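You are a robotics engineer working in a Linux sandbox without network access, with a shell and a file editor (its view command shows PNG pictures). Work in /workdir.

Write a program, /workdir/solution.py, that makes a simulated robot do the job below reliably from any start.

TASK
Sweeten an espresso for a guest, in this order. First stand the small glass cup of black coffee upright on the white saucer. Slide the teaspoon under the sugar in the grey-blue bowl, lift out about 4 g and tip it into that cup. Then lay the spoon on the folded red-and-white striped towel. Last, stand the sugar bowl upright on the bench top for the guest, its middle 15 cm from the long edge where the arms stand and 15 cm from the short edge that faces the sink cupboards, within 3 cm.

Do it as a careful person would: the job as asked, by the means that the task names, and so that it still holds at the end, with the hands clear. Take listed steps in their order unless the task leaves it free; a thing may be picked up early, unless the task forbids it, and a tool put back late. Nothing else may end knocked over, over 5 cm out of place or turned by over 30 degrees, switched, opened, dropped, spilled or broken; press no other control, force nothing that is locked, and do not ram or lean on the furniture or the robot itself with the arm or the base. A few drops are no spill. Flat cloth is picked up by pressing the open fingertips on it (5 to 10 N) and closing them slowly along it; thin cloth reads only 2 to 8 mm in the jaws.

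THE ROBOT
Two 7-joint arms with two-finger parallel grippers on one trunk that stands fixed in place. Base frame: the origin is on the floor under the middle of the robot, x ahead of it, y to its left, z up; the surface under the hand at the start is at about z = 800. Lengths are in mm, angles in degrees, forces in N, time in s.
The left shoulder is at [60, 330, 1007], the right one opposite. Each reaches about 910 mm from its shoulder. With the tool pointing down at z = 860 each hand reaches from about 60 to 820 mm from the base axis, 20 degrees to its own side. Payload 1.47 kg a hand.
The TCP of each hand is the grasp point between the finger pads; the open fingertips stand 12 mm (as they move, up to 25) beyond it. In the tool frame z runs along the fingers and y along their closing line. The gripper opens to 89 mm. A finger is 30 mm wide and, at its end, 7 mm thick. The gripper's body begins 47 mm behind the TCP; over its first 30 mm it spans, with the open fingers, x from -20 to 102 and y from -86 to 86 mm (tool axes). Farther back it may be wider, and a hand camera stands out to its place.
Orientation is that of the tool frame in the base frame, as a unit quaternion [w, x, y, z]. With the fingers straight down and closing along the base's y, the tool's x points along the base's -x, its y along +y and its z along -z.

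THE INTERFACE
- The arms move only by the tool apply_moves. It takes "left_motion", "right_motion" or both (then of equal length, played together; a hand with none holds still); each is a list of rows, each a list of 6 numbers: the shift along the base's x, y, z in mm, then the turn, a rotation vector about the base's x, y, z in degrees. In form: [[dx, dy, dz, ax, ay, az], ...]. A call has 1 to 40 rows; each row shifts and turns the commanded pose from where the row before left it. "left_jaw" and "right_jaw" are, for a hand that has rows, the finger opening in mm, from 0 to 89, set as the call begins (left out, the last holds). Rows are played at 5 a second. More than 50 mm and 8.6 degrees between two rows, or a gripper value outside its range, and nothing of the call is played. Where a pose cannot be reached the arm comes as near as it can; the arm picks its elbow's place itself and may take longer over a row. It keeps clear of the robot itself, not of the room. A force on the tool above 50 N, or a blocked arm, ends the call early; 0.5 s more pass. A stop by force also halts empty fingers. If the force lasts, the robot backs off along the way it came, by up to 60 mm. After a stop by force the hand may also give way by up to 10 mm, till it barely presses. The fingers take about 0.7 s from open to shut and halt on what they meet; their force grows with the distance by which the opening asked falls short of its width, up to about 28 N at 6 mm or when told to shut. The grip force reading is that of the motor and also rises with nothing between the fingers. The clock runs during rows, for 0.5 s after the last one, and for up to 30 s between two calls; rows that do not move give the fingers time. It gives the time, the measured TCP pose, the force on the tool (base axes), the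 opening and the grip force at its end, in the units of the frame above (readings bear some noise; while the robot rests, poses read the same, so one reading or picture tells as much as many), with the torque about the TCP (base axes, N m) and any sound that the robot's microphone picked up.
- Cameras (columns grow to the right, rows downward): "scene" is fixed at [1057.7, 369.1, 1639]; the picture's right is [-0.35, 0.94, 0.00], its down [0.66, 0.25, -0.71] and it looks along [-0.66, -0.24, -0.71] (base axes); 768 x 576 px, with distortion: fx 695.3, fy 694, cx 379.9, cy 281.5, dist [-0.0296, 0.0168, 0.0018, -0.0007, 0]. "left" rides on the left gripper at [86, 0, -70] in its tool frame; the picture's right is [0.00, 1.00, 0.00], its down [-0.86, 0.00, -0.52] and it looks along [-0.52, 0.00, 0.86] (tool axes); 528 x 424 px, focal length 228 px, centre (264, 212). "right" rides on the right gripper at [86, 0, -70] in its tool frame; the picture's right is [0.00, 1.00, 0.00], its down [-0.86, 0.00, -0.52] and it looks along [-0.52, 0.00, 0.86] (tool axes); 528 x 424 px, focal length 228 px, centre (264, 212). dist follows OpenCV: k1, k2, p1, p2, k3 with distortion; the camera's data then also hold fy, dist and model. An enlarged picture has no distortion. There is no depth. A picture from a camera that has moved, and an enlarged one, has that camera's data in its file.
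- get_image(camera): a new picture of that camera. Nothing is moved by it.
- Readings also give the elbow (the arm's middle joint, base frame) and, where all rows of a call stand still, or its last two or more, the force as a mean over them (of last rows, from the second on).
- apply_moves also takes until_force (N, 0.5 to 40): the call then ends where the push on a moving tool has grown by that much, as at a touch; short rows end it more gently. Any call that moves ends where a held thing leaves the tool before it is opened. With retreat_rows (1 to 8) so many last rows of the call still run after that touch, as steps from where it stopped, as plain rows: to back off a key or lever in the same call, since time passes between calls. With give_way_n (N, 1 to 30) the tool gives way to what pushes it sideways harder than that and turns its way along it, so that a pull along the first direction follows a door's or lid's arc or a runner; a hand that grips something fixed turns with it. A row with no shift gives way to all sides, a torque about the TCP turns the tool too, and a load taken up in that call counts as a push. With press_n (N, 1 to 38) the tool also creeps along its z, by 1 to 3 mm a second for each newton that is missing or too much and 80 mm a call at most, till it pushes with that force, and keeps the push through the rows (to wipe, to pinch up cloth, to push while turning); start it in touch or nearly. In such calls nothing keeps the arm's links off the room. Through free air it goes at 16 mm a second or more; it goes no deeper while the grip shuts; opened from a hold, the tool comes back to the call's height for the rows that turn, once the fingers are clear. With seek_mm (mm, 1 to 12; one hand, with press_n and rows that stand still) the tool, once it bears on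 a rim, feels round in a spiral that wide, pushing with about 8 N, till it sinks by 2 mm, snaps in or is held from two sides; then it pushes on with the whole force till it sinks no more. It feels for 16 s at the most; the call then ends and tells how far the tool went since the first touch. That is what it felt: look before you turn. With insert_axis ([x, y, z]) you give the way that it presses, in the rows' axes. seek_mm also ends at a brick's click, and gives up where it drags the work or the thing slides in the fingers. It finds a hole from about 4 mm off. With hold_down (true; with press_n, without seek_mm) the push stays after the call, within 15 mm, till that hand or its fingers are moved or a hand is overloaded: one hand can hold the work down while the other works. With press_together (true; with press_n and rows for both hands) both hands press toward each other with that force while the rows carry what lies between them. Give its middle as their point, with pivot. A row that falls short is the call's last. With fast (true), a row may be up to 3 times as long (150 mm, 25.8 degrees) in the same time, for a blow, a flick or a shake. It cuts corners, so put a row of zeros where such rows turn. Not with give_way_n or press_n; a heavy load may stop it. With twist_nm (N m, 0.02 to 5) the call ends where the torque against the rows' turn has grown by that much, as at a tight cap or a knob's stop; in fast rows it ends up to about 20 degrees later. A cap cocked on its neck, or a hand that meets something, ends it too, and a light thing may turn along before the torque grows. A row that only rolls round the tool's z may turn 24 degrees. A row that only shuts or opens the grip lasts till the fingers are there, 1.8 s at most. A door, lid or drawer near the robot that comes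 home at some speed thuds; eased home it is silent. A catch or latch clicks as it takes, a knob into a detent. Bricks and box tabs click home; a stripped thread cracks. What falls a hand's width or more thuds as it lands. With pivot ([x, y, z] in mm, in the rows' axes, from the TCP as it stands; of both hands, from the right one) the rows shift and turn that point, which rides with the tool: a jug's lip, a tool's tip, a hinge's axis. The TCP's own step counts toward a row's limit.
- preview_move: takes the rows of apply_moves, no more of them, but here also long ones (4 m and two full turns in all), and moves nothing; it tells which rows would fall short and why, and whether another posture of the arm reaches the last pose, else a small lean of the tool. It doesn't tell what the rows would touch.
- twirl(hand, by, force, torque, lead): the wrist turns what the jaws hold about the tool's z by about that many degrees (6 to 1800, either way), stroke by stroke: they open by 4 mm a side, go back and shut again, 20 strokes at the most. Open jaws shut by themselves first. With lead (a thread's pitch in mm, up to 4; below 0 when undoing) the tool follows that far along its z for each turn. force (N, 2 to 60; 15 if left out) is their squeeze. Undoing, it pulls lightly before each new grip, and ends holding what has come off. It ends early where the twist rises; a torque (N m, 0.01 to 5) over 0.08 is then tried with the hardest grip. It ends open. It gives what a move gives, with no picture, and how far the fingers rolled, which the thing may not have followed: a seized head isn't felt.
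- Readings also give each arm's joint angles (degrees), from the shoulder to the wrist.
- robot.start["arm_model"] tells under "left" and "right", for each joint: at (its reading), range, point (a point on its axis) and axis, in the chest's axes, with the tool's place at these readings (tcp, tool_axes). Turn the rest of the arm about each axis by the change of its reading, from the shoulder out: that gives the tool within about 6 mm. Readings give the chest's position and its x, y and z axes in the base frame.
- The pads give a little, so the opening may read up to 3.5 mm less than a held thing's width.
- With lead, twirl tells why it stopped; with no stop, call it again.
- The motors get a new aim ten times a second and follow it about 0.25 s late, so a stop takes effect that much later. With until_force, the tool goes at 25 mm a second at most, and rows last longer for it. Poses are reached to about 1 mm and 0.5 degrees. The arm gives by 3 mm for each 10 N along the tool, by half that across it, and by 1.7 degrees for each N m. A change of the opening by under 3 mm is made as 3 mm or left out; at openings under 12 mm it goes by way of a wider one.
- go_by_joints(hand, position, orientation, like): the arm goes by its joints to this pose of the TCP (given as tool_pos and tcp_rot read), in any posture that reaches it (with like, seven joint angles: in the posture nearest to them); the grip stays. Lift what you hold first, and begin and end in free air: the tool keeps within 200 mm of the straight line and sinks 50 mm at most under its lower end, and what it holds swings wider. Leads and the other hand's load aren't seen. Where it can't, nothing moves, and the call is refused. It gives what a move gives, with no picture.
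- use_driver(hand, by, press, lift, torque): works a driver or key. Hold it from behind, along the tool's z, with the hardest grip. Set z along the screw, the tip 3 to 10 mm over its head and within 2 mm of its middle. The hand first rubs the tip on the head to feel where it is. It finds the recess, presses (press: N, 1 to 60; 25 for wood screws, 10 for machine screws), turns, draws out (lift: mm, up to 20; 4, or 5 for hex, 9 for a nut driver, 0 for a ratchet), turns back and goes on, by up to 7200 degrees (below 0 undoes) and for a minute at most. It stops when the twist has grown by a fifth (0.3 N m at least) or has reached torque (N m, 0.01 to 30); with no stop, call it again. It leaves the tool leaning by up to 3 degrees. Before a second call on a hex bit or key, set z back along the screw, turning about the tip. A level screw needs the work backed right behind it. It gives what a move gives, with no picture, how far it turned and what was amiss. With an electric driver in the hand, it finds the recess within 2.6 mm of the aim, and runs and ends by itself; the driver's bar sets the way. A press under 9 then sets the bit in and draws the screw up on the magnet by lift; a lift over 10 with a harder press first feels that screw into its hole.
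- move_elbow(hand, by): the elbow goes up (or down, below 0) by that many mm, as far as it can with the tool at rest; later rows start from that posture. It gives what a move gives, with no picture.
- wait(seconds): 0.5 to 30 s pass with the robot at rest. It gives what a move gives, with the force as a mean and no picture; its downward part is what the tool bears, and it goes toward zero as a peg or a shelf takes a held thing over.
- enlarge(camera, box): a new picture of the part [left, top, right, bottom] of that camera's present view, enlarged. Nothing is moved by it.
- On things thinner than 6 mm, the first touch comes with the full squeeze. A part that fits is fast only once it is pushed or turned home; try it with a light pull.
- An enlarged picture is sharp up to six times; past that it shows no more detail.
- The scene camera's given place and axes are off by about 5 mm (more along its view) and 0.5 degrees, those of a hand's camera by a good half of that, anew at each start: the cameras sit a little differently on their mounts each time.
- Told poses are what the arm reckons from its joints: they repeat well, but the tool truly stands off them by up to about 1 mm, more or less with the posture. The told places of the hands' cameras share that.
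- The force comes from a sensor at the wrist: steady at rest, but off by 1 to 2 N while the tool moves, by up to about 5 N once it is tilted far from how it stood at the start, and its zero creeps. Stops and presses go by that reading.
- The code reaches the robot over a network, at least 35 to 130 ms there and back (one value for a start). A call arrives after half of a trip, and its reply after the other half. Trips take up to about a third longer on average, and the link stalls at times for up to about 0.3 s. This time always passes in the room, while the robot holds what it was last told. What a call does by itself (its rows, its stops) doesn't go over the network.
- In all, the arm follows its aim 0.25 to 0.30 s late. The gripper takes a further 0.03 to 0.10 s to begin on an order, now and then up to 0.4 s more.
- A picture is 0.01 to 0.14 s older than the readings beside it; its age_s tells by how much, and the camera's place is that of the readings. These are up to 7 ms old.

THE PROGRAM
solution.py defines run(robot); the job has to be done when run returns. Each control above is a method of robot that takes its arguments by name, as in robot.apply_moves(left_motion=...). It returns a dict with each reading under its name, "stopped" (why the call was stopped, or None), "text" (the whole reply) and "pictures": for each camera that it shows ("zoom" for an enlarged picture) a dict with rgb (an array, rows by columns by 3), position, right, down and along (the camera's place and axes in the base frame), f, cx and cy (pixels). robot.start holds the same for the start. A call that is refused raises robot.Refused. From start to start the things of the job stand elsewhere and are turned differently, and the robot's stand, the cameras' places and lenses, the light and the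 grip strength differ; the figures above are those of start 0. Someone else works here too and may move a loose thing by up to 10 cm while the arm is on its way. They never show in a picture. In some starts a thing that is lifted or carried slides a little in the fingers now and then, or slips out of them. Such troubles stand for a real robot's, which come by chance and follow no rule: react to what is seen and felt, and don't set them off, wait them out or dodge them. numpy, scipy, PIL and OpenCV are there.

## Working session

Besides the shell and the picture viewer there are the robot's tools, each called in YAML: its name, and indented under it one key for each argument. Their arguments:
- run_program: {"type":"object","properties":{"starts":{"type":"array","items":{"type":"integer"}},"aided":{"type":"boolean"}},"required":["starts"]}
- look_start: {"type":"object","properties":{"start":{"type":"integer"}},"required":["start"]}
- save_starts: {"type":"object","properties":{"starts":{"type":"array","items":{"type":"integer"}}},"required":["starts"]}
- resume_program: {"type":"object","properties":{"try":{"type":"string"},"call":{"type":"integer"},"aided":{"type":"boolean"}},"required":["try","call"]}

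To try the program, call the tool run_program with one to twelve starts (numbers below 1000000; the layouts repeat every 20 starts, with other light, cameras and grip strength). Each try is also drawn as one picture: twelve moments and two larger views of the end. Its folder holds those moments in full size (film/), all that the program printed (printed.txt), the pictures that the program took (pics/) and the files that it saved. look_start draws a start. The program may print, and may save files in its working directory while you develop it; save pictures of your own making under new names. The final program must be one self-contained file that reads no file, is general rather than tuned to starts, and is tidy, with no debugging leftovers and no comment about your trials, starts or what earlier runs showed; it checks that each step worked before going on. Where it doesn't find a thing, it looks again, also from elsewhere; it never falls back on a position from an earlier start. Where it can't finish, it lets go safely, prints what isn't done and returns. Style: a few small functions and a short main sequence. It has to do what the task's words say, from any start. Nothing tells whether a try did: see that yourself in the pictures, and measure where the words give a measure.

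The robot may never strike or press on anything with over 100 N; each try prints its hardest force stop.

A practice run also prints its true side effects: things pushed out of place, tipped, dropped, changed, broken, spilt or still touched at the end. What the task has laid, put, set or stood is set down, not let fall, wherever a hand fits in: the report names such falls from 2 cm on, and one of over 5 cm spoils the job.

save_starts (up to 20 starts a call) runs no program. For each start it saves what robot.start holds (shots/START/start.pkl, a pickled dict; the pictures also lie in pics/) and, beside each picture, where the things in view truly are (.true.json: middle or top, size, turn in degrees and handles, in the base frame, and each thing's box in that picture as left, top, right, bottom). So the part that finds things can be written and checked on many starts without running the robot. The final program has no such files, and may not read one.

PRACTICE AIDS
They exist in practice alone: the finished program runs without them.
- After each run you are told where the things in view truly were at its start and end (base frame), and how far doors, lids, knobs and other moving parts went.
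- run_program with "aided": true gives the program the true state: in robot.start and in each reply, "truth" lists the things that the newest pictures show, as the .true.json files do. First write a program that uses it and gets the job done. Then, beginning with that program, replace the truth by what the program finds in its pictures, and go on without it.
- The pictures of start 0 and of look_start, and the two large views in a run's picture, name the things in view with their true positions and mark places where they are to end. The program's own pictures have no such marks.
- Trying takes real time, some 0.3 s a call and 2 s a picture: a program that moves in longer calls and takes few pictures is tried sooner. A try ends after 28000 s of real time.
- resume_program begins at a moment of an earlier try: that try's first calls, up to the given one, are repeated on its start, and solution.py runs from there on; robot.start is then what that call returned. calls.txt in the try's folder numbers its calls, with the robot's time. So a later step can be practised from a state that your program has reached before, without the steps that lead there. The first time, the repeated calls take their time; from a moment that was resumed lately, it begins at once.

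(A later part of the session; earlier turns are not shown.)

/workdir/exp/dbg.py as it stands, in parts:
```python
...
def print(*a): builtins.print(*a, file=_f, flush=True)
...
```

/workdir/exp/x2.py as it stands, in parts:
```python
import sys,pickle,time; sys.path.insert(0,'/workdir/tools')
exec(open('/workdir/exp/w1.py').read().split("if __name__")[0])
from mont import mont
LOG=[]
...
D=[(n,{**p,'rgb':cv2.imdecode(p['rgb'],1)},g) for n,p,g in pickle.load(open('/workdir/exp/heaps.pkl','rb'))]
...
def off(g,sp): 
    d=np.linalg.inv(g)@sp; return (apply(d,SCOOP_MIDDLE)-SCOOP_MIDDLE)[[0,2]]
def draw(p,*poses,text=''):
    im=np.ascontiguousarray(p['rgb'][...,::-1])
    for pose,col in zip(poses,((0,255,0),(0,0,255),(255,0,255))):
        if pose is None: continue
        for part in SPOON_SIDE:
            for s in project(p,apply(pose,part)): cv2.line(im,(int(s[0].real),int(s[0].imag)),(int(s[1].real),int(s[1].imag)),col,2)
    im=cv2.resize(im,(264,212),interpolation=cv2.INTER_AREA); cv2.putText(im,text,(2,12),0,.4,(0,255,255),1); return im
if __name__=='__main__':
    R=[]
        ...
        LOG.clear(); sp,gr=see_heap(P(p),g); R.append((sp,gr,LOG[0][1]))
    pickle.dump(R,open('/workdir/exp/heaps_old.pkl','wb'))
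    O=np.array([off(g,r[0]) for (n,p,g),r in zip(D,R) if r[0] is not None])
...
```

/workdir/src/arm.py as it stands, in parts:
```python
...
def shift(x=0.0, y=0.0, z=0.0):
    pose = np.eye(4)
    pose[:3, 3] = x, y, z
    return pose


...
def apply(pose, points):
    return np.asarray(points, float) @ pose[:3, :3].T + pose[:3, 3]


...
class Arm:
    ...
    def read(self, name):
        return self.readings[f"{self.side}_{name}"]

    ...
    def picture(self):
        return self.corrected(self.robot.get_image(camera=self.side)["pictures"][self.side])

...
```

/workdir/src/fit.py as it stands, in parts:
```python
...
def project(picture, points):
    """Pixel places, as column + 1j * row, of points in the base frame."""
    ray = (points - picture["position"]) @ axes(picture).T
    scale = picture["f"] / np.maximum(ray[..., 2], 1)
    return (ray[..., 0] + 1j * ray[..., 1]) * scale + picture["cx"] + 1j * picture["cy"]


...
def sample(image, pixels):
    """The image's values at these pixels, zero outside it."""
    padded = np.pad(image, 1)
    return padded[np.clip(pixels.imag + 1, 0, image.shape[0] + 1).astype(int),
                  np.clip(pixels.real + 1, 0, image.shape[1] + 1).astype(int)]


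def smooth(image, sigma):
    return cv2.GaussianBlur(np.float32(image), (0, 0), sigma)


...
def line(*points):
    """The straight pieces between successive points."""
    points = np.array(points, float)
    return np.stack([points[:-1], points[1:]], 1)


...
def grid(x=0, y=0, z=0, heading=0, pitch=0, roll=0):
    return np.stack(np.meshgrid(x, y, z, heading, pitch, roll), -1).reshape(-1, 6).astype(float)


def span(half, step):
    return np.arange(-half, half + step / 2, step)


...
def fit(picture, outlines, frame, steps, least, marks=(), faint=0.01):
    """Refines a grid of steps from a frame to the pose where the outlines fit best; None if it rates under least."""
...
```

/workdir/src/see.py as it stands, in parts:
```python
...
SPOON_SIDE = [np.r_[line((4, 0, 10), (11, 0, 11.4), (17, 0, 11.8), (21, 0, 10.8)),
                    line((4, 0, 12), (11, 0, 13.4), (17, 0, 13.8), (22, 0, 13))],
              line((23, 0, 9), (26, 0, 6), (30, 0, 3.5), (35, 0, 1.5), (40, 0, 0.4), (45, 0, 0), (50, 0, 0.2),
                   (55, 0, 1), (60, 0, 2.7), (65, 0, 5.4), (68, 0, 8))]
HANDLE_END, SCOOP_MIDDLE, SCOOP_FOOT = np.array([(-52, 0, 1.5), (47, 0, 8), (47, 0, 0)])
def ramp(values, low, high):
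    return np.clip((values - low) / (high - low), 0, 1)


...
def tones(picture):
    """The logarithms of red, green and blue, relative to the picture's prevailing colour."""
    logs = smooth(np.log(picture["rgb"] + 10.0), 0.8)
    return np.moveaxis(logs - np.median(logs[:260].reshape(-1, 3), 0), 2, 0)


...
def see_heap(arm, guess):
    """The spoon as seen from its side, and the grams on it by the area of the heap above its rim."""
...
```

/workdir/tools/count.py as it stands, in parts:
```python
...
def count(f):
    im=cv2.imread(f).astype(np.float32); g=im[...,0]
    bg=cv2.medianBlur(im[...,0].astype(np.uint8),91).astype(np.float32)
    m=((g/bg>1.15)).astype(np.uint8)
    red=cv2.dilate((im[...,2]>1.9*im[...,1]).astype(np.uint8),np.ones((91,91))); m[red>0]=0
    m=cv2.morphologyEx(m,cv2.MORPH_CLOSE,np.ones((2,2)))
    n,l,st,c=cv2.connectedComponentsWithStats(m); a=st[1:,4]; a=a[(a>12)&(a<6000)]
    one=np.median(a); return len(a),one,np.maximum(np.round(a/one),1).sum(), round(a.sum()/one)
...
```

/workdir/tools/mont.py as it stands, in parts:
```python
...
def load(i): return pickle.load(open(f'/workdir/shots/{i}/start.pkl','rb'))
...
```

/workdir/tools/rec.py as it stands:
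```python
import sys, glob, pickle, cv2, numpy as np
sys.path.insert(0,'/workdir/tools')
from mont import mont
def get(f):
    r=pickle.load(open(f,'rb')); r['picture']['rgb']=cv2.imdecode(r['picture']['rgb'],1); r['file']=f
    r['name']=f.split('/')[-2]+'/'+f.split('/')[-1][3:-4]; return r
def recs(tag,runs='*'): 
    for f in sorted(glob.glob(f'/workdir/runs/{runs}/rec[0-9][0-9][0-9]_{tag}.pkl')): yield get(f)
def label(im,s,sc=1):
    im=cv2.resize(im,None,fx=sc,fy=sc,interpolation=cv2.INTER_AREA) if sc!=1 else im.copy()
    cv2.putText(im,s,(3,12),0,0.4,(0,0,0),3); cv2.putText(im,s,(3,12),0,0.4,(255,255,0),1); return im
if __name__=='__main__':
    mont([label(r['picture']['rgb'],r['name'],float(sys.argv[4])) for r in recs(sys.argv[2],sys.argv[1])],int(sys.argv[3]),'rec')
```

View /workdir/view/b.png

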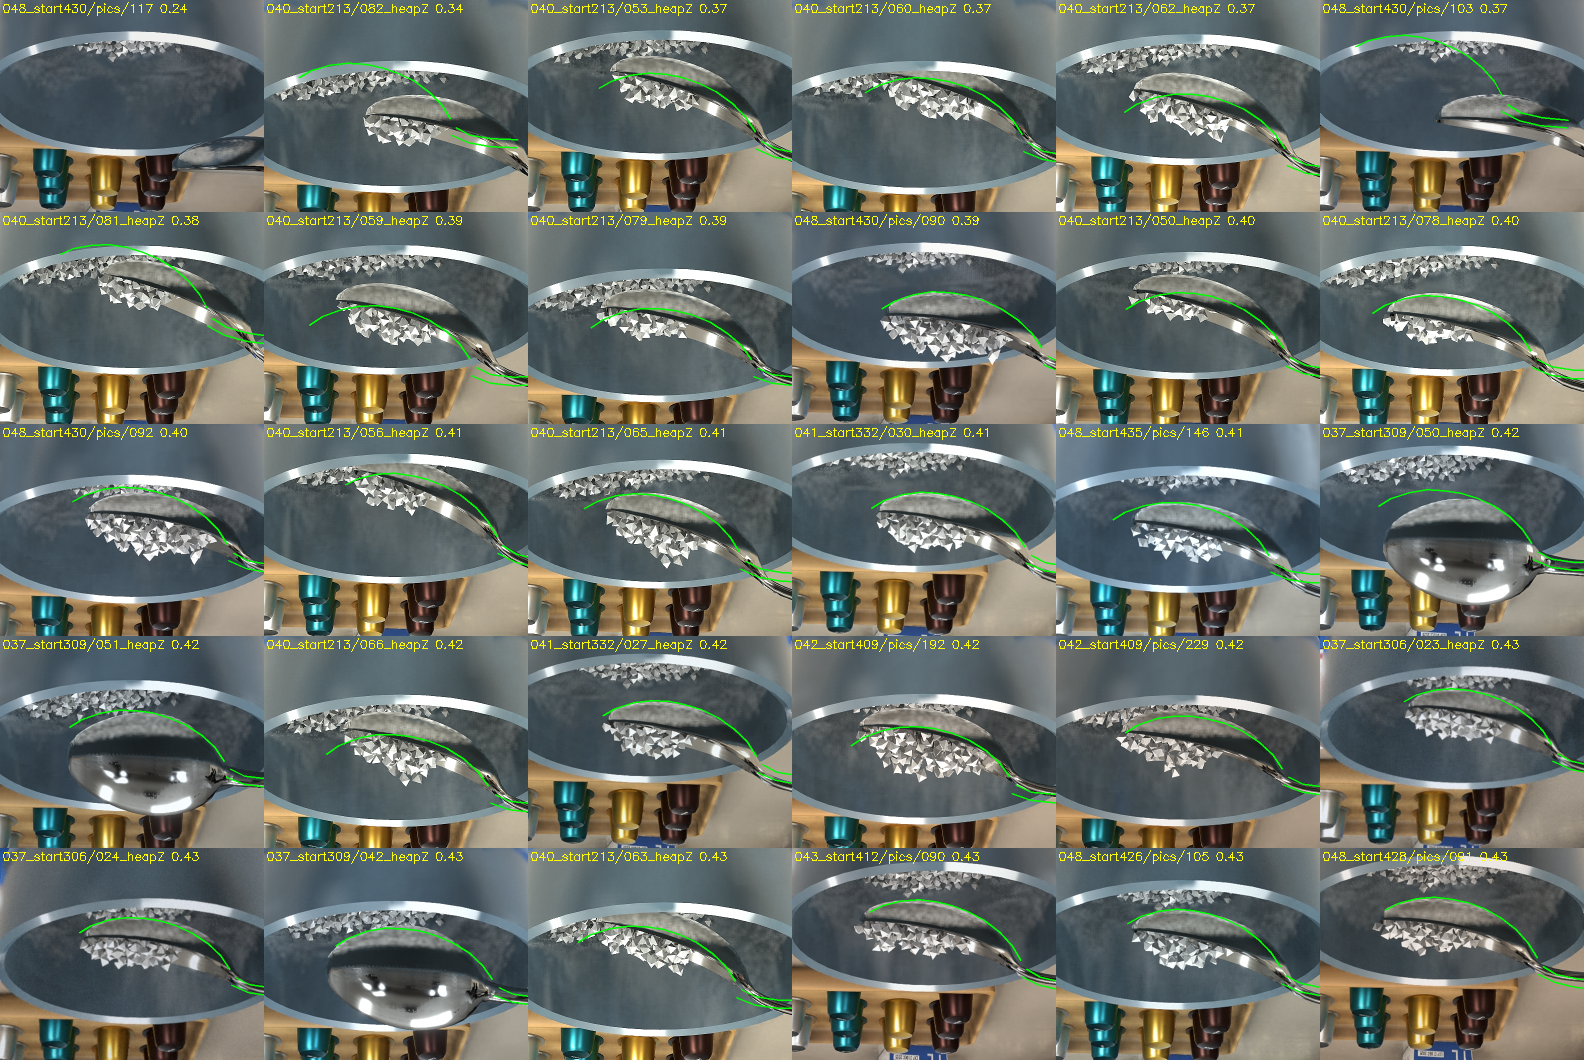

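```bash
cd /workdir && cat > exp/x3.py <<'E'
exec(open('/workdir/exp/x2.py').read().split("if __name__==")[0].replace('split("if __name__")','split("if __na"+"me__")'))
OLD=pickle.load(open('/workdir/exp/heaps_old.pkl','rb'))
PROF=np.array([(23, 0, 9), (26, 0, 6), (30, 0, 3.5), (35, 0, 1.5), (40, 0, 0.4), (45, 0, 0), (50, 0, 0.2),(55, 0, 1), (60, 0, 2.7), (65, 0, 5.4), (68, 0, 8)])
SIDE=[SPOON_SIDE[0],line(*PROF[:6]),line(*PROF[5:])]
BELLY=np.r_[PROF[4:10]+(0,0,1.2),PROF[5:9]+(0,0,2.6)]
def area_of(picture,spoon):
    pixels = project(picture, apply(spoon, grid(np.arange(34, 72, 0.25), 0, np.arange(9.5, 21, 0.25))[:, :3]))
    shades = sample(smooth(picture["rgb"][..., 0], 0.8), pixels).reshape(152, -1)
    wall, sugar = np.percentile(shades, (25, 98))
    white = np.uint8(shades > max(0.65 * wall + 0.35 * sugar, 1.4 * wall))
    return 1+0.0225*np.cumprod(cv2.morphologyEx(white, cv2.MORPH_CLOSE, np.ones((9, 9))), 1).sum() / 16
def cue(picture):
    red,green,blue=tones(picture)
    light=ramp(red,0.1,0.4); 
    rough=ramp(smooth(np.abs(green-smooth(green,2)),2.0),0.04,0.10)
    return light*(1-rough)
def new(picture,guess):
    steps = grid(span(16, 1), pitch=span(12, 0.5))
    pose = fit(picture, [part - HANDLE_END for part in SIDE], guess @ shift(*HANDLE_END), steps, 0.0, [(0.4+0.6*cue(picture),BELLY-HANDLE_END)], faint=0.05)
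    spoon=pose @ shift(*-HANDLE_END)
    return spoon,area_of(picture,spoon)
if __name__=='__main__':
    R=[]
    for n,p,g in D:
        LOG.clear(); sp,gr=new(p,g); R.append((sp,gr,LOG[0][1]))
    dif=np.array([off(o[0],r[0]) if o[0] is not None else (99,99) for o,r in zip(OLD,R)])
    print(np.percentile(dif,[2,10,50,90,98],axis=0).T, np.percentile([r[2] for r in R],[0,1,2,5,10,50,90]).round(2).tolist())
    print('grams', np.percentile([r[1]-o[1] for o,r in zip(OLD,R) if o[0] is not None],[2,10,50,90,98]).round(2).tolist())
    idx=sorted(range(len(D)),key=lambda i:-np.linalg.norm(dif[i]))[:24]
    idx+=[i for i in sorted(range(len(D)),key=lambda i:R[i][2]) if i not in idx][:6]
    ims=[draw(D[i][1],R[i][0],OLD[i][0],text=f'{D[i][0][4:18]} {R[i][2]:.2f} {R[i][1]:.1f}g') for i in idx]
    cv2.imwrite('/workdir/view/b.png',np.vstack([np.hstack(ims[i:i+6]) for i in range(0,30,6)]))
E
time python exp/x3.py
```

```text
[[-4.5 -2.3 -0.   1.1  2.9]
 [-5.  -1.6 -0.1  0.1  2. ]] [0.2, 0.28, 0.3, 0.34, 0.38, 0.47, 0.57]
grams [-0.4, -0.05, 0.07, 1.08, 2.37]
real	0m41.499s
user	0m41.508s
sys	0m0.184s
```

View /workdir/view/b.png

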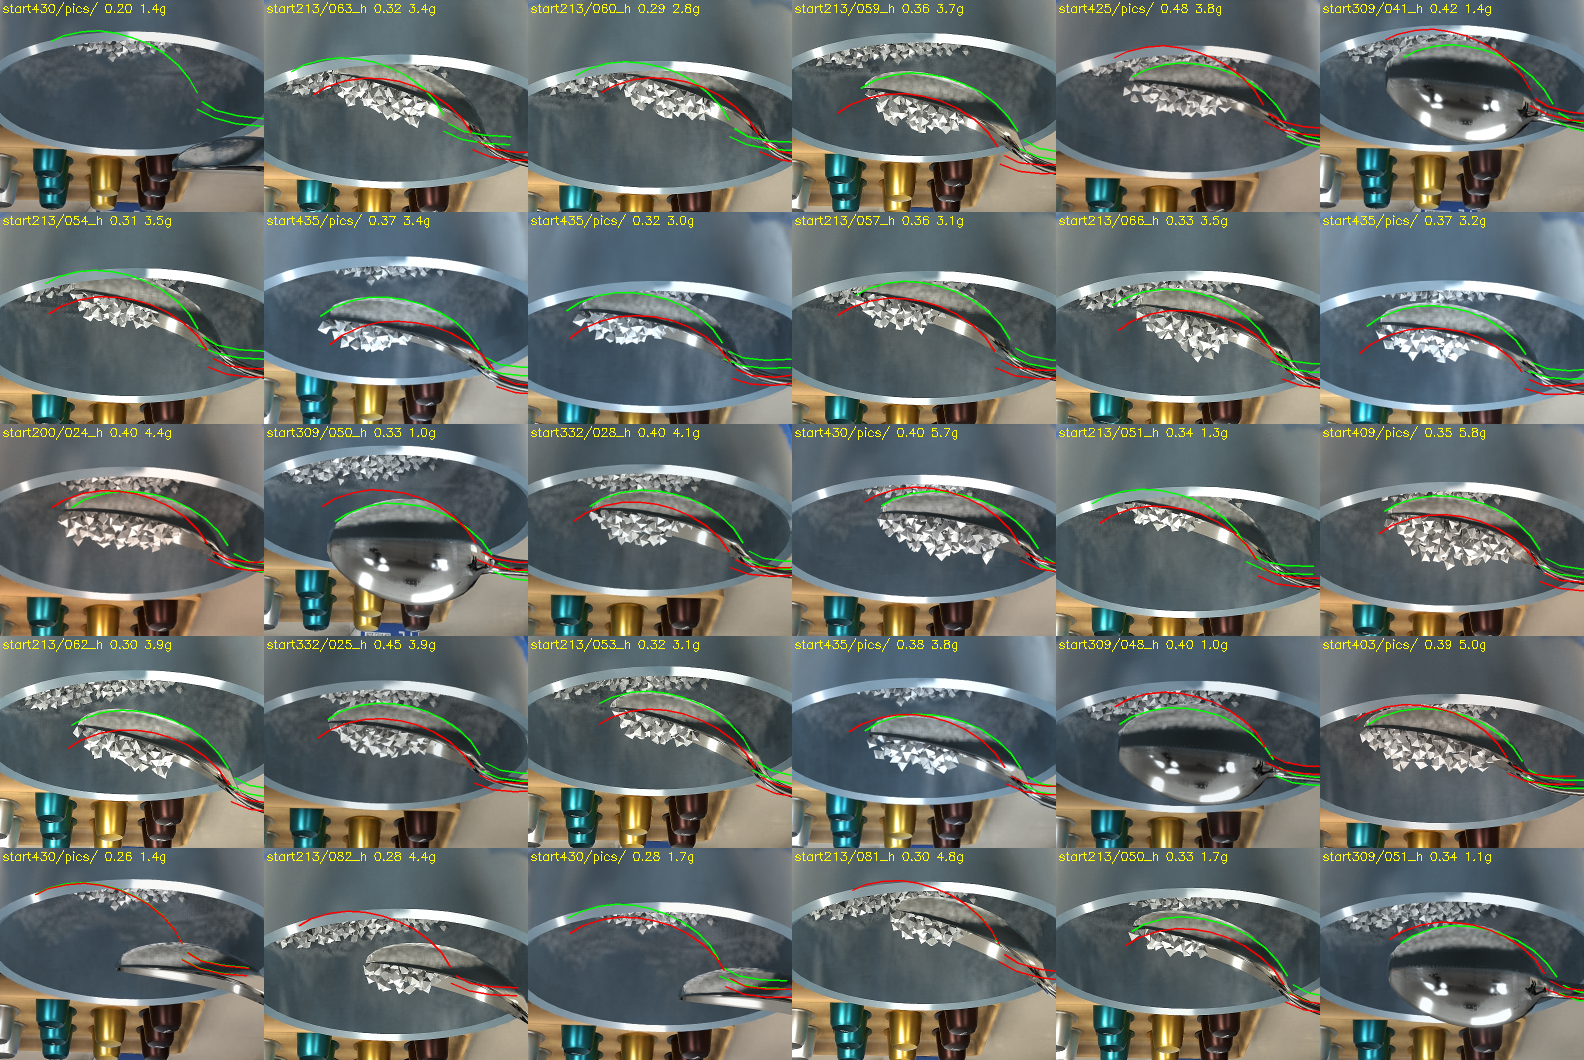

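```bash
cd /workdir && cat > exp/x4.py <<'E'
exec(open('/workdir/exp/x3.py').read().split("if __name__=='__main__':\n    R=[]\n    for n,p,g in D:\n        LOG.clear(); sp,gr=new")[0])
names=['213/063','213/082','430/pics/103','435/pics/146','200/024','409/pics/192','403/pics','425/pics','412/pics/090','306/023']
ims=[]
for s in names:
    n,p,g=next(d for d in D if s in d[0])
    red,green,blue=tones(p)
    rough=smooth(np.abs(green-smooth(green,2)),2.0)
    row=[p['rgb'][...,::-1]]+[cv2.cvtColor(np.uint8(255*x),cv2.COLOR_GRAY2BGR) for x in (ramp(smooth(red-blue,1.5),0,0.5),ramp(rough,0,0.15))]
    ims.append(cv2.resize(np.hstack(row),(792,212),interpolation=cv2.INTER_AREA))
cv2.imwrite('/workdir/view/b.png',np.vstack([np.hstack(ims[i:i+2]) for i in range(0,10,2)]))
E
python exp/x4.py
```

```text
(no output)
```

View /workdir/view/b.png

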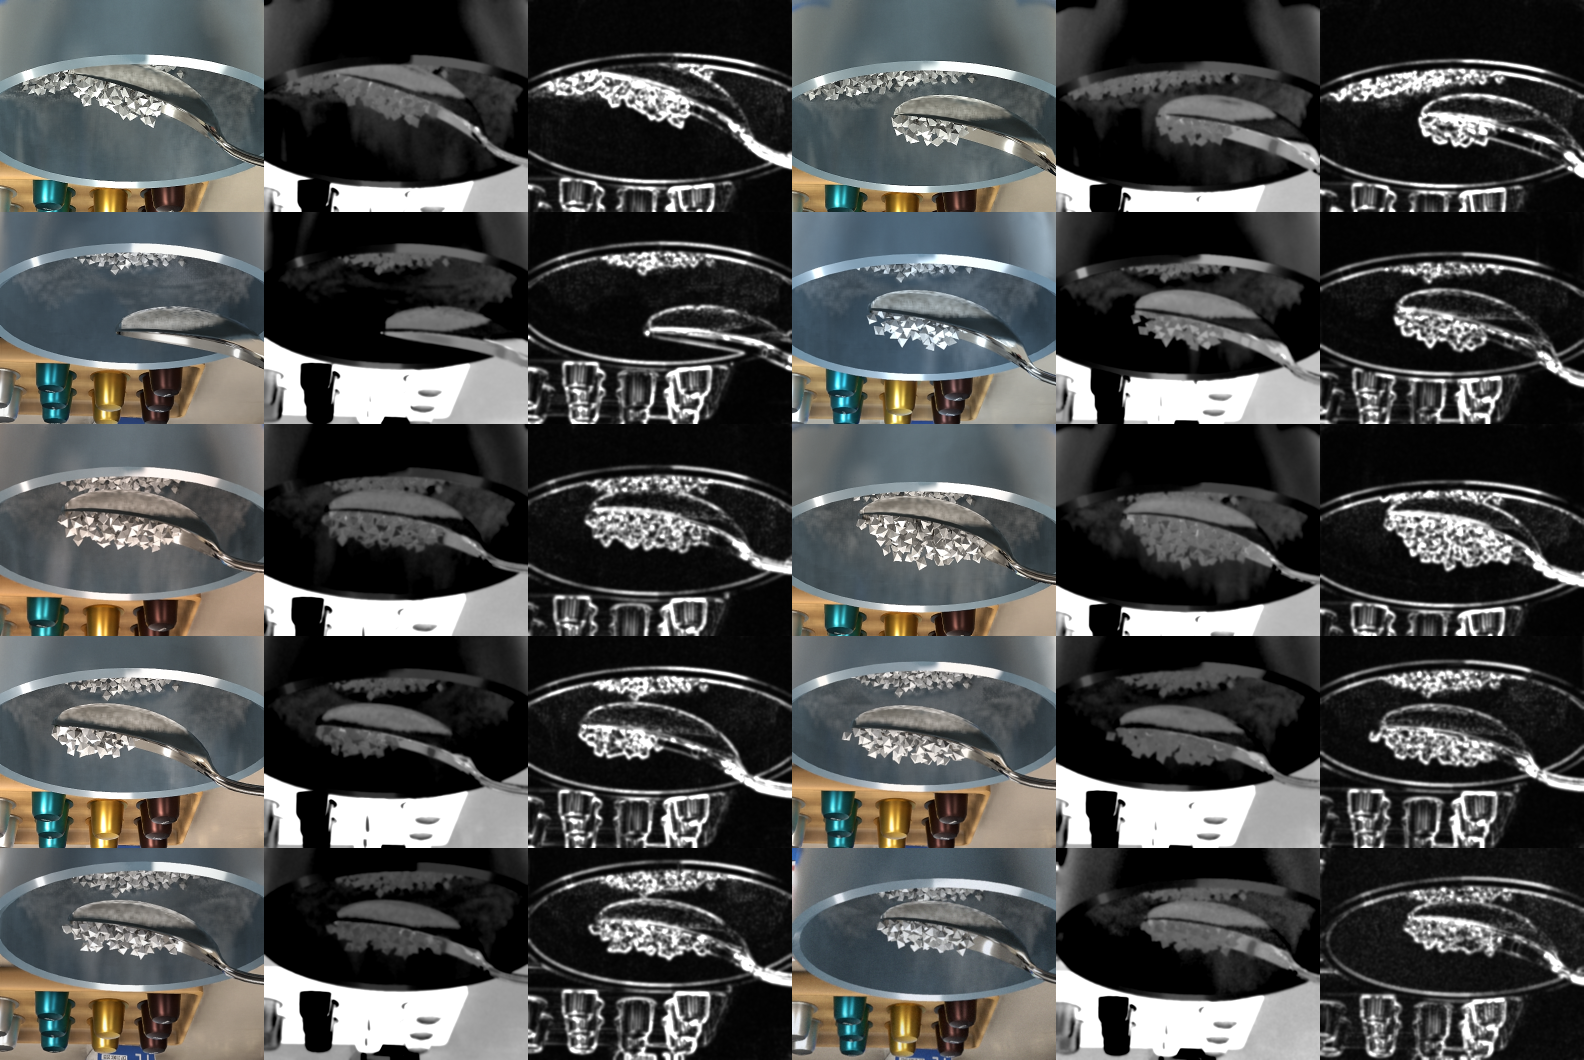

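```bash
cd /workdir && cat > exp/x5.py <<'E'
exec(open('/workdir/exp/x3.py').read().split("if __name__=='__main__':\n    R=[]\n    for n,p,g in D:\n        LOG.clear(); sp,gr=new")[0])
def cue(picture):
    red,green,blue=tones(picture)
    return ramp(smooth(red-blue,1.5),0.1,0.2)*ramp(smooth(np.abs(green-smooth(green,2)),2.0),0.1,0.05)
BELLY=np.r_[PROF[4:10]+(0,0,1.3),PROF[5:9]+(0,0,2.6)]
OUT=np.r_[PROF[4:10]+(0,0,-1.5),[(71,0,3),(72,0,6)]]
def new(picture,guess,dof3=True):
    c=cue(picture)
    P0=SCOOP_MIDDLE
    steps = grid(span(24, 1.5), 0, span(21,1.5), pitch=span(12, 3))
    pose = fit(picture, [part - P0 for part in SIDE], guess @ shift(*P0), steps, 0.0, [(c,BELLY-P0),(1-c,OUT-P0)], faint=0.05)
    spoon=pose @ shift(*-P0)
    return spoon,area_of(picture,spoon)
def show(R,idx):
    ims=[draw(D[i][1],R[i][0],OLD[i][0],text=f'{D[i][0][9:22]} {R[i][2]:.2f} {R[i][1]:.1f}g/{OLD[i][1] or 0:.1f}') for i in idx]
    cv2.imwrite('/workdir/view/b.png',np.vstack([np.hstack(ims[i:i+6]) for i in range(0,len(idx),6)]))
if __name__=='__main__':
    R=[]
    for n,p,g in D:
        LOG.clear(); sp,gr=new(p,g); R.append((sp,gr,LOG[0][1],LOG[0][4]))
    pickle.dump(R,open('/workdir/exp/heaps_new.pkl','wb'))
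    dif=np.array([off(o[0],r[0]) if o[0] is not None else (99,99) for o,r in zip(OLD,R)])
    print(np.percentile(dif,[2,10,50,90,98],axis=0).T, np.percentile([r[2] for r in R],[0,1,2,5,10,50,90]).round(2).tolist())
    print('steps',np.percentile([r[3][[0,2,4]] for r in R],[2,10,25,50,75,90,98],axis=0).T)
    E=np.array([apply(np.linalg.inv(d[2])@r[0],HANDLE_END)-HANDLE_END for d,r in zip(D,R)]); print('end',np.percentile(E[:,2],[2,10,25,50,75,90,98]))
    print('grams', np.percentile([r[1]-o[1] for o,r in zip(OLD,R) if o[0] is not None],[2,10,25,50,75,90,98]).round(2).tolist())
    idx=sorted(range(len(D)),key=lambda i:R[i][2])[:24]
    idx+=list(range(5,300,50))
    show(R,idx)
E
time python exp/x5.py
```

```text
[[-6.8 -3.6 -0.3  0.9  1.8]
 [-5.1 -1.7 -0.5  0.4  2. ]] [0.14, 0.22, 0.26, 0.39, 0.42, 0.55, 0.67]
steps [[-7.9 -3.7 -1.9 -0.5  0.6  2.2  3.4]
 [-9.2 -4.9 -2.8 -1.  -0.2  0.6  2.4]
 [-2.4 -0.1  0.9  1.8  2.7  4.4  7.6]]
end [-6.1 -1.8 -0.   1.9  3.5  5.   9.4]
grams [-0.69, -0.18, 0.03, 0.33, 0.77, 1.28, 2.81]
real	1m1.655s
user	1m1.675s
sys	0m0.176s
```

View /workdir/view/b.png

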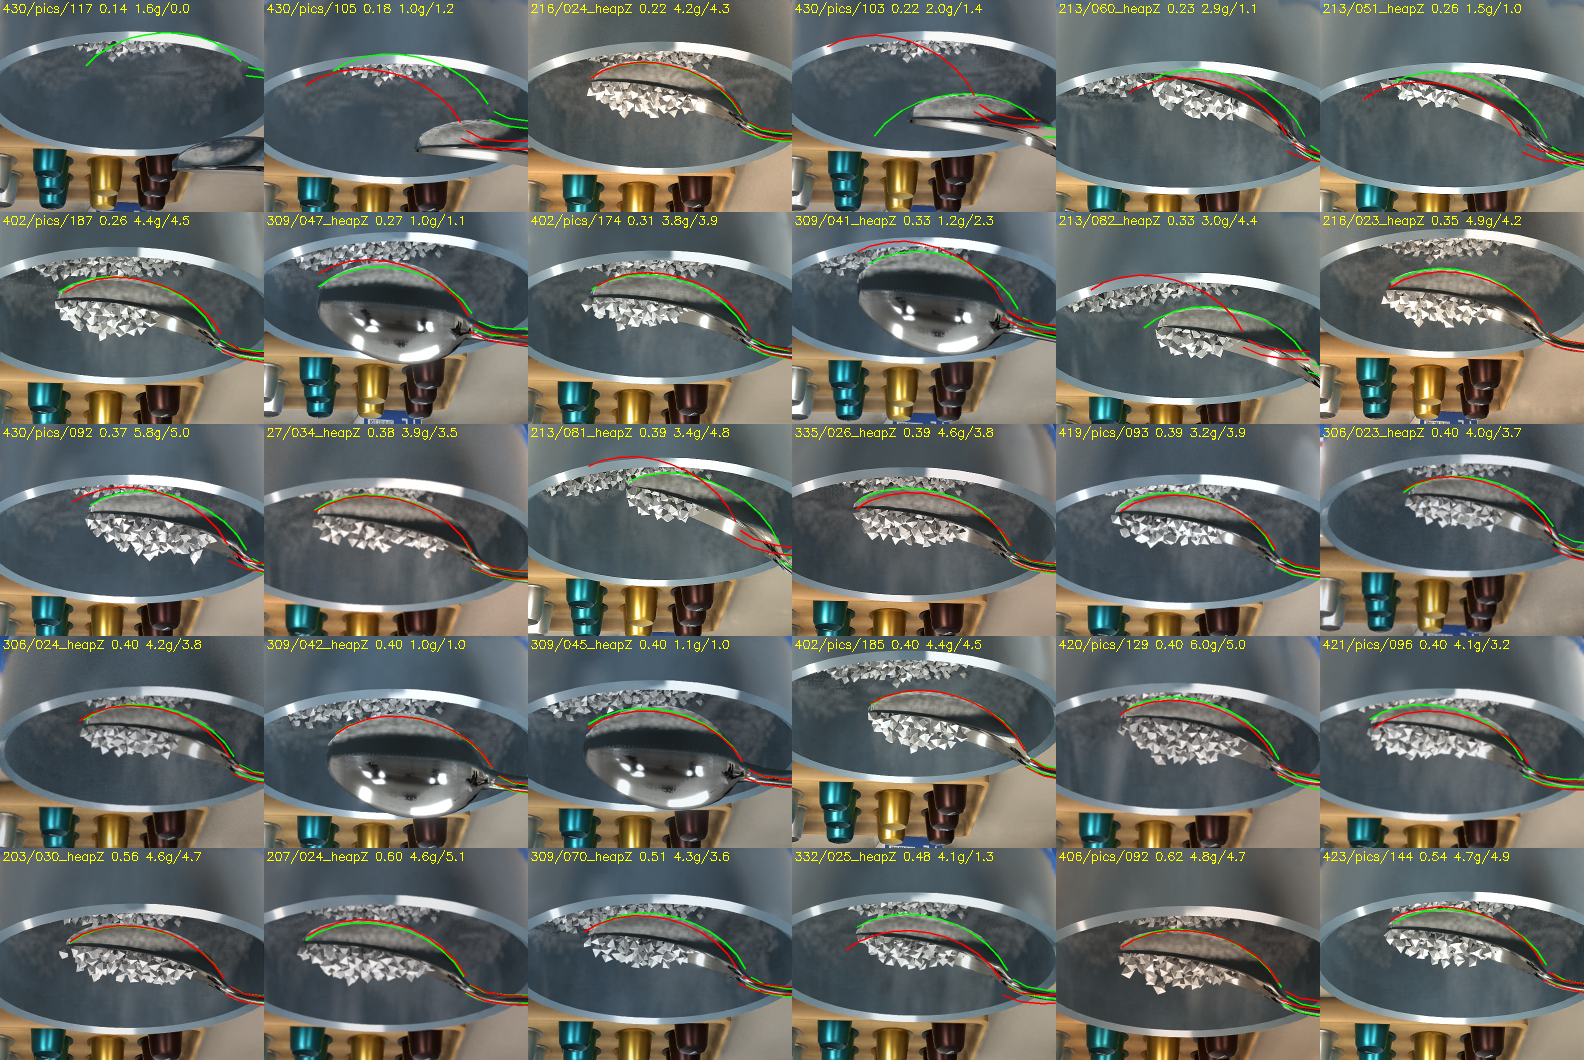

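```bash
cd /workdir && ls -lt exp tools src | head -90; grep -l "0.0225\|grain\|grams" exp/*.py tools/*.py src/*.py; cat tools/count.py; cat src/benchpour.py | head -60
```

```text
exp:
total 96196
-rw-r--r-- 1 agent agent    91763 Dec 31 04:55 heaps_new.pkl
-rw-r--r-- 1 agent agent     1866 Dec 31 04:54 x5.py
-rw-r--r-- 1 agent agent      733 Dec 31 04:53 x4.py
-rw-r--r-- 1 agent agent     2203 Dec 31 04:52 x3.py
-rw-r--r-- 1 agent agent    67488 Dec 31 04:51 heaps_old.pkl
-rw-r--r-- 1 agent agent     1603 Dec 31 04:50 x2.py
-rw-r--r-- 1 agent agent 97579535 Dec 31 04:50 heaps.pkl
-rw-r--r-- 1 agent agent     1341 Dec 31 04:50 x1.py
-rw-r--r-- 1 agent agent     1281 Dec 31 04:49 w4.py
-rw-r--r-- 1 agent agent     1209 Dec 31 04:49 w3.py
-rw-r--r-- 1 agent agent      494 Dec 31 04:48 w2.py
-rw-r--r-- 1 agent agent    46102 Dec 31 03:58 solution_final_v2.py
-rw-r--r-- 1 agent agent    14918 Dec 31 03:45 w2.pkl
-rw-r--r-- 1 agent agent     1272 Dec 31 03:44 w1.py
-rw-r--r-- 1 agent agent    44953 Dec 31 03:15 solution_final_v1.py
drwxr-xr-x 2 agent agent     4096 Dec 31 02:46 src_v5
-rw-r--r-- 1 agent agent     1149 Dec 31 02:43 u17.py
drwxr-xr-x 2 agent agent     4096 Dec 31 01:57 src_v4
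-rw-r--r-- 1 agent agent      774 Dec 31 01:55 u16.py
-rw-r--r-- 1 agent agent    23220 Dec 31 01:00 cl0.pkl
-rw-r--r-- 1 agent agent    22557 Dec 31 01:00 cl1.pkl
-rw-r--r-- 1 agent agent      753 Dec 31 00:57 u15.py
-rw-r--r-- 1 agent agent     1070 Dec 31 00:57 u14.py
-rw-r--r-- 1 agent agent      769 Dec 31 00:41 u13.py
-rw-r--r-- 1 agent agent     1442 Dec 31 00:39 u12.py
-rw-r--r-- 1 agent agent     1100 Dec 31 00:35 u11.py
-rw-r--r-- 1 agent agent      674 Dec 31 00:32 u10.py
-rw-r--r-- 1 agent agent     2091 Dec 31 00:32 u9.py
-rw-r--r-- 1 agent agent     1381 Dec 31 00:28 u8.py
-rw-r--r-- 1 agent agent   127507 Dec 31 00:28 cues0.pkl
-rw-r--r-- 1 agent agent   115382 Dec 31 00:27 cues1.pkl
-rw-r--r-- 1 agent agent     2471 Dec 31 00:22 u6.py
-rw-r--r-- 1 agent agent     1002 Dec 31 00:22 u7.py
-rw-r--r-- 1 agent agent      753 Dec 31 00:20 u5.py
-rw-r--r-- 1 agent agent     1210 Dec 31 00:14 u4.py
-rw-r--r-- 1 agent agent    15767 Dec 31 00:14 close.pkl
-rw-r--r-- 1 agent agent     4908 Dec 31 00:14 wide.pkl
-rw-r--r-- 1 agent agent     1029 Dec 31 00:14 u3.py
-rw-r--r-- 1 agent agent      600 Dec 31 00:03 u2.py
-rw-r--r-- 1 agent agent      468 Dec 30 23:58 u1.py
drwxr-xr-x 2 agent agent     4096 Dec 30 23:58 src_v3
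-rw-r--r-- 1 agent agent     1361 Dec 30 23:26 k2.py
-rw-r--r-- 1 agent agent      556 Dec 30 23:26 h4.py
-rw-r--r-- 1 agent agent      734 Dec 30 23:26 h3.py
-rw-r--r-- 1 agent agent    16593 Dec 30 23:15 job_v2.py
-rw-r--r-- 1 agent agent      816 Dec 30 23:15 k1.py
-rw-r--r-- 1 agent agent      387 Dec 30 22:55 h1.py
-rw-r--r-- 1 agent agent      452 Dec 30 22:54 h2.py
-rw-r--r-- 1 agent agent      763 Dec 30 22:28 t7.py
-rw-r--r-- 1 agent agent     1175 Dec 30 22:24 t6.py
-rw-r--r-- 1 agent agent      312 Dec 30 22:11 v1.py
-rw-r--r-- 1 agent agent     1548 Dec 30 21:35 t5.py
-rw-r--r-- 1 agent agent    13643 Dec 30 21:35 job_v1.py
-rw-r--r-- 1 agent agent     1177 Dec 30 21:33 g1.py
-rw-r--r-- 1 agent agent      870 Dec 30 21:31 s1.py
-rw-r--r-- 1 agent agent      979 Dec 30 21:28 b2.py
-rw-r--r-- 1 agent agent      488 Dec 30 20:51 b1.py
-rw-r--r-- 1 agent agent      430 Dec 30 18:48 c4.py
-rw-r--r-- 1 agent agent     1430 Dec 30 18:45 c3.py
-rw-r--r-- 1 agent agent     1287 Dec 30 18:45 c2.py
-rw-r--r-- 1 agent agent      487 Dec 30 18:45 c1.py
-rw-r--r-- 1 agent agent      797 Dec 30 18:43 t3.py
-rw-r--r-- 1 agent agent     1758 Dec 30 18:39 t4.py
-rw-r--r-- 1 agent agent     2145 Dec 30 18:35 t2.py
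-rw-r--r-- 1 agent agent      591 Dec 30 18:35 t1.py
-rw-r--r-- 1 agent agent      882 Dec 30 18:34 cal1.py
-rw-r--r-- 1 agent agent      488 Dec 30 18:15 svmap.py
-rw-r--r-- 1 agent agent     1264 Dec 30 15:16 d2.py
-rw-r--r-- 1 agent agent      684 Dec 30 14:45 d1.py
-rw-r--r-- 1 agent agent     2033 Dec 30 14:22 s3.py
-rw-r--r-- 1 agent agent     1708 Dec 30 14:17 s2.py
-rw-r--r-- 1 agent agent      128 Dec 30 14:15 p.py
-rw-r--r-- 1 agent agent     1335 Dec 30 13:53 hcommon.py
-rw-r--r-- 1 agent agent     1435 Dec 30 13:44 dbg.py
-rw-r--r-- 1 agent agent     1553 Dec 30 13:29 e7.py
-rw-r--r-- 1 agent agent     1070 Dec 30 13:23 e6.py
-rw-r--r-- 1 agent agent     1425 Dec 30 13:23 common.py
-rw-r--r-- 1 agent agent     4326 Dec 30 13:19 e5.py
-rw-r--r-- 1 agent agent      968 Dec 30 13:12 e4.py
-rw-r--r-- 1 agent agent     1611 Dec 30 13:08 e3.py
-rw-r--r-- 1 agent agent     2233 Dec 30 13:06 e2.py
-rw-r--r-- 1 agent agent     1482 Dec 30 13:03 e1.py

src:
total 76
-rw-r--r-- 1 agent agent 21205 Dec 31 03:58 job.py
-rw-r--r-- 1 agent agent   308 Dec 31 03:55 x.py
-rw-r--r-- 1 agent agent 10748 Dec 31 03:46 see.py
exp/g1.py
exp/job_v1.py
exp/job_v2.py
exp/solution_final_v1.py
exp/solution_final_v2.py
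exp/t5.py
exp/t6.py
exp/x3.py
exp/x5.py
tools/fake.py
src/aided.py
src/job.py
src/see.py
import sys, cv2, numpy as np
def count(f):
    im=cv2.imread(f).astype(np.float32); g=im[...,0]
    bg=cv2.medianBlur(im[...,0].astype(np.uint8),91).astype(np.float32)
    m=((g/bg>1.15)).astype(np.uint8)
    red=cv2.dilate((im[...,2]>1.9*im[...,1]).astype(np.uint8),np.ones((91,91))); m[red>0]=0
    m=cv2.morphologyEx(m,cv2.MORPH_CLOSE,np.ones((2,2)))
    n,l,st,c=cv2.connectedComponentsWithStats(m); a=st[1:,4]; a=a[(a>12)&(a<6000)]
    one=np.median(a); return len(a),one,np.maximum(np.round(a/one),1).sum(), round(a.sum()/one)
if __name__=='__main__':
    for f in sys.argv[1:]: print(f,count(f))

_k = [0]
def calib(job):
    L, R = job.left, job.right
    job.bowl = search(R, "sugar bowl", see_bowl)
    pick_spoon(job, search(R, "spoon", see_spoon)); hand_over(job)
    rng = np.random.default_rng(int(L.readings['t'] * 10)); first = True
    while _k[0] < 4:
        k = _k[0]
        L.swing(spoon_at(job, rim_of(job.bowl), -20, 60, 35), speed=100, spin=25); L.raise_elbow()
        job.bowl = see_bowl(L, job.bowl); rim = rim_of(job.bowl)
        eye = shift(-192, 0, 73) @ place(rim[:2, 3], rim[2, 3], 180) @ tool(-12) @ np.linalg.inv(CAMERA)
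        if first: R.swing(shift(0, -170, 80) @ eye, jaw=89)
        first = False
        R.move(eye)
        p = rng.uniform(36, 42) if k == 0 else rng.uniform(33, 41)
        scoop(job, rim, p); g = weigh(job, rim); print('pitch %.1f' % p, 'area', g and round((g - 2.6) / .0125), 'rec', _n[0])
        lead_spoon(job, rim, [(20, 5, 10), (20, 35, 0)], speed=30, spin=15)
        o = np.array([(630, 225), (630, 115), (470, 225), (470, 115)][k], float)
        to = lambda x, y, z, p: spoon_at(job, place(o + (x, y), BENCH, -90), 0, z, p)
        _k[0] += 1
        L.move(to(-45, 0, 150, 0), speed=80, spin=15); L.move(to(-45, 10, 70, 25), to(-45, 10, 26, 36), speed=80, spin=20)
        L.move(to(45, 10, 26, 48), to(45, -10, 26, 50), to(-45, -10, 26, 62), to(0, -10, 26, 80), speed=60, spin=15)
        L.rise(130)
        L.swing(place(o + (0, 135), 1120, -90) @ tool(22) @ np.linalg.inv(CAMERA))
        _tag[:] = ['count', o]
        L.close_up(np.r_[o, BENCH], 68)
        L.swing(to(0, 0, 190, 20))

def run(robot):
    job = Job(robot); survey(job); attempt(job, calib, 3)
```

```bash
cd /workdir && cat exp/t6.py exp/t7.py; for d in runs/02[89]* runs/034* runs/036*; do echo $d; cat $d/printed.txt | head -12; ls $d | grep -i "count\|heap" | tr '\n' ' '; echo; done
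```

```text
exec(open('/workdir/tools/v.py').read())
sc=[]
def log(*a):
    if a[0]=='   fit': sc.append(float(a[1]))
locate=lambda a,n,r,c:c(n)
rows=[]
for r in list(recs('spoonZ','0[12][0679]*'))[::2]+list(recs('spoonZ','021_start14*'))[::3]:
    T=tspoon(r); sc.clear(); p=see_spoon(A(r),T@place((5,-4),0,6)); rows.append((r['name'],err(p,T) if p is not None else 999,sc[-1],sc[0]))
rep('spoonZ',rows)
for r in list(recs('spoonZ','021_start131'))[1:14:2]:
    if r['args'] and r['args'][0] is not None: sc.clear(); see_spoon(A(r),r['args'][0]); print(sc,end=' ')
locate=lambda a,n,r,c:r(a.picture())
rows=[]
for r in list(recs('spoon','021_start131'))[:1]+list(recs('spoon','020_start131'))+list(recs('spoon','020_start125'))+list(recs('spoon','021_start147'))[:3]+list(recs('spoon','017*'))[::2]:
    T=tspoon(r); sc.clear(); p=see_spoon(A(r)); rows.append((r['name'],err(p,T) if p is not None else 999,sc[0]))
rep('spoon',rows)
for r in list(recs('grams'))+list(recs('heapZ','021_start142'))[:2]:
    sc.clear(); g=r.get('spoon',r.get('args',[0])[0]); S,gr=see_heap(A(r),g); print(r['name'],sc,gr, S is not None and apply(np.linalg.inv(S),r['truth']['teaspoon']['centre'])-(0,0,6))
exec(open('/workdir/tools/v.py').read())
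sc=[]
def log(*a):
    if a[0]=='   fit': sc.append(float(a[1]))
locate=lambda a,n,r,c:c(n)
rows=[]
for r in list(recs('spoonZ','0[12][0679]*'))[::2]:
    T=tspoon(r); sc.clear(); p=see_spoon(A(r),T@place((5,-4),0,6)); rows.append((r['name'],err(p,T) if p is not None else 999,sc[-1],sc[0]))
rep('spoonZ',rows)
locate=lambda a,n,r,c:r(a.picture()); ims=[]
for r in list(recs('spoon','021_start147'))[:3]+list(recs('spoon','017_start100'))+list(recs('spoon','020_start131'))+list(recs('spoon','021_start131'))[:1]:
    sc.clear(); S=see_spoon(A(r)); p=r['picture']; im=p['rgb'].copy(); draw(im,p,np.r_[HANDLE,SCOOP],S); ims.append(label(im,r['name']+str(sc),.75))
    print(r['name'],sc,S is not None and err(S,tspoon(r)))
runs/028_start27
pitch 39.4 gauge 3.715625 area 89.25 rec 14
The left hand did not get where it was sent.
The spoon was not found.
The spoon was not found.
The spoon was not found.
The spoon was not found.
The spoon was not found.
Traceback (most recent call last):
rec013_heapZ.pkl rec014_heapZ.pkl 
runs/028_start47
The spoon slipped out of the left hand.
The spoon slipped out of the right hand.
pitch 38.5 gauge 3.9671875 area 109.375 rec 29
The spoon slipped out of the left hand.
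The right hand did not get where it was sent.
The right hand did not get where it was sent.
The right hand did not get where it was sent.
Traceback (most recent call last):
rec028_heapZ.pkl rec029_heapZ.pkl 
runs/028_start7
pitch 39.4 gauge 4.4265625 area 146.125 rec 14
The left hand did not get where it was sent.
The spoon was not found.
The right hand did not get where it was sent.
The spoon was not found.
The spoon was not found.
The spoon was not found.
Traceback (most recent call last):
rec013_heapZ.pkl rec014_heapZ.pkl 
runs/029_start27
The spoon slipped out of the left hand.
The spoon was lost from sight.
The spoon was lost from sight.
Traceback (most recent call last):
  File "solution.py", line 1040, in run
    job = Job(robot); survey(job); attempt(job, calib, 3)
                                   ~~~~~~~^^^^^^^^^^^^^^^
  File "solution.py", line 986, in attempt

runs/029_start7
pitch 37.5 area 176 rec 18
pitch 35.0 area 128 rec 22
The left hand did not get where it was sent.
pitch 37.3 area 124 rec 33
pitch 36.0 area 81 rec 37
rec017_heapZ.pkl rec018_heapZ.pkl rec019_countZ.pkl rec021_heapZ.pkl rec022_heapZ.pkl rec032_heapZ.pkl rec033_heapZ.pkl rec034_countZ.pkl rec036_heapZ.pkl rec037_heapZ.pkl rec038_countZ.pkl 
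runs/034_start27
The spoon was lost from sight.
The spoon was lost from sight.
The spoon was lost from sight.
The spoon was lost from sight.
The spoon was lost from sight.
The spoon was lost from sight.
The spoon slipped out of the right hand.
The job is done.
rec080_heapZ.pkl rec081_heapZ.pkl rec083_heapZ.pkl rec084_heapZ.pkl 
runs/036_start27
The spoon slipped out of the right hand.
The job is done.
rec033_heapZ.pkl rec034_heapZ.pkl 
```

```bash
cd /workdir && cat > exp/x6.py <<'E'
exec(open('/workdir/exp/x5.py').read().split("if __name__=='__main__':\n    R=[]\n    for n,p,g in D:\n        LOG.clear(); sp,gr=new")[0])
from rec import recs
from count import count
ims=[]
for r in recs('heapZ','029_start7'):
    g=r['args'][0]; p=r['picture']
    o=see_heap(P(p),g); LOG.clear(); n=new(p,g)
    print(r['name'],'old area %.0f new area %.0f'%((o[1]-1)/.0225,(n[1]-1)/.0225),LOG[0][1],LOG[0][4])
    ims.append(draw(p,n[0],o[0],text=r['name']))
for r in recs('countZ','029_start7'):
    cv2.imwrite('/tmp/c.png',r['picture']['rgb'][...,::-1]); print(r['name'],count('/tmp/c.png')); ims.append(cv2.resize(r['picture']['rgb'][...,::-1],(264,212)))
ims.append(ims[0]*0)
cv2.imwrite('/workdir/view/b.png',np.vstack([np.hstack(ims[i:i+6]) for i in range(0,12,6)]))
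# factors of the low scores
for s in ['216/024','402/pics/187','402/pics/174','213/060','216/023','203/030']:
    n,p,g=next(d for d in D if s in d[0]); sp,_=new(p,g); c=cue(p); red,green,blue=tones(p)
    f=lambda im,pts: sample(im,project(p,apply(sp,pts))).mean().round(2)
    print(s,f(c,BELLY),f(1-c,OUT),'warm in/out',f(red-blue,BELLY),f(red-blue,OUT),'rough',f(smooth(np.abs(green-smooth(green,2)),2.0),BELLY))
E
python exp/x6.py
```

```text
029_start7/017_heapZ old area 167 new area 202 0.74 [ 0.5  0.  -0.2  0.   1.4  0. ]
029_start7/018_heapZ old area 176 new area 219 0.58 [-0.3  0.  -1.5  0.   2.9  0. ]
029_start7/021_heapZ old area 116 new area 145 0.71 [-1.2  0.  -0.6  0.   1.8  0. ]
029_start7/022_heapZ old area 128 new area 156 0.54 [-0.5  0.  -1.   0.   2.   0. ]
029_start7/032_heapZ old area 140 new area 177 0.64 [-0.3  0.  -0.1  0.   2.5  0. ]
029_start7/033_heapZ old area 124 new area 180 0.5 [-0.1  0.  -1.   0.   2.6  0. ]
029_start7/036_heapZ old area 82 new area 149 0.64 [ 0.4  0.  -1.7  0.   3.4  0. ]
029_start7/037_heapZ old area 81 new area 130 0.59 [ 1.   0.  -0.9  0.   2.2  0. ]
029_start7/019_countZ (103, np.float64(60.0), np.float64(131.0), 126)
029_start7/034_countZ (81, np.float64(54.0), np.float64(108.0), 106)
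029_start7/038_countZ (65, np.float64(56.0), np.float64(74.0), 71)
216/024 0.45 0.99 warm in/out 0.15 0.06 rough 0.02
402/pics/187 0.44 1.0 warm in/out 0.14 0.03 rough 0.02
402/pics/174 0.54 0.99 warm in/out 0.15 0.05 rough 0.02
213/060 0.89 0.76 warm in/out 0.23 0.06 rough 0.05
216/023 0.54 1.0 warm in/out 0.15 0.01 rough 0.02
203/030 1.0 0.99 warm in/out 0.27 0.15 rough 0.02
```

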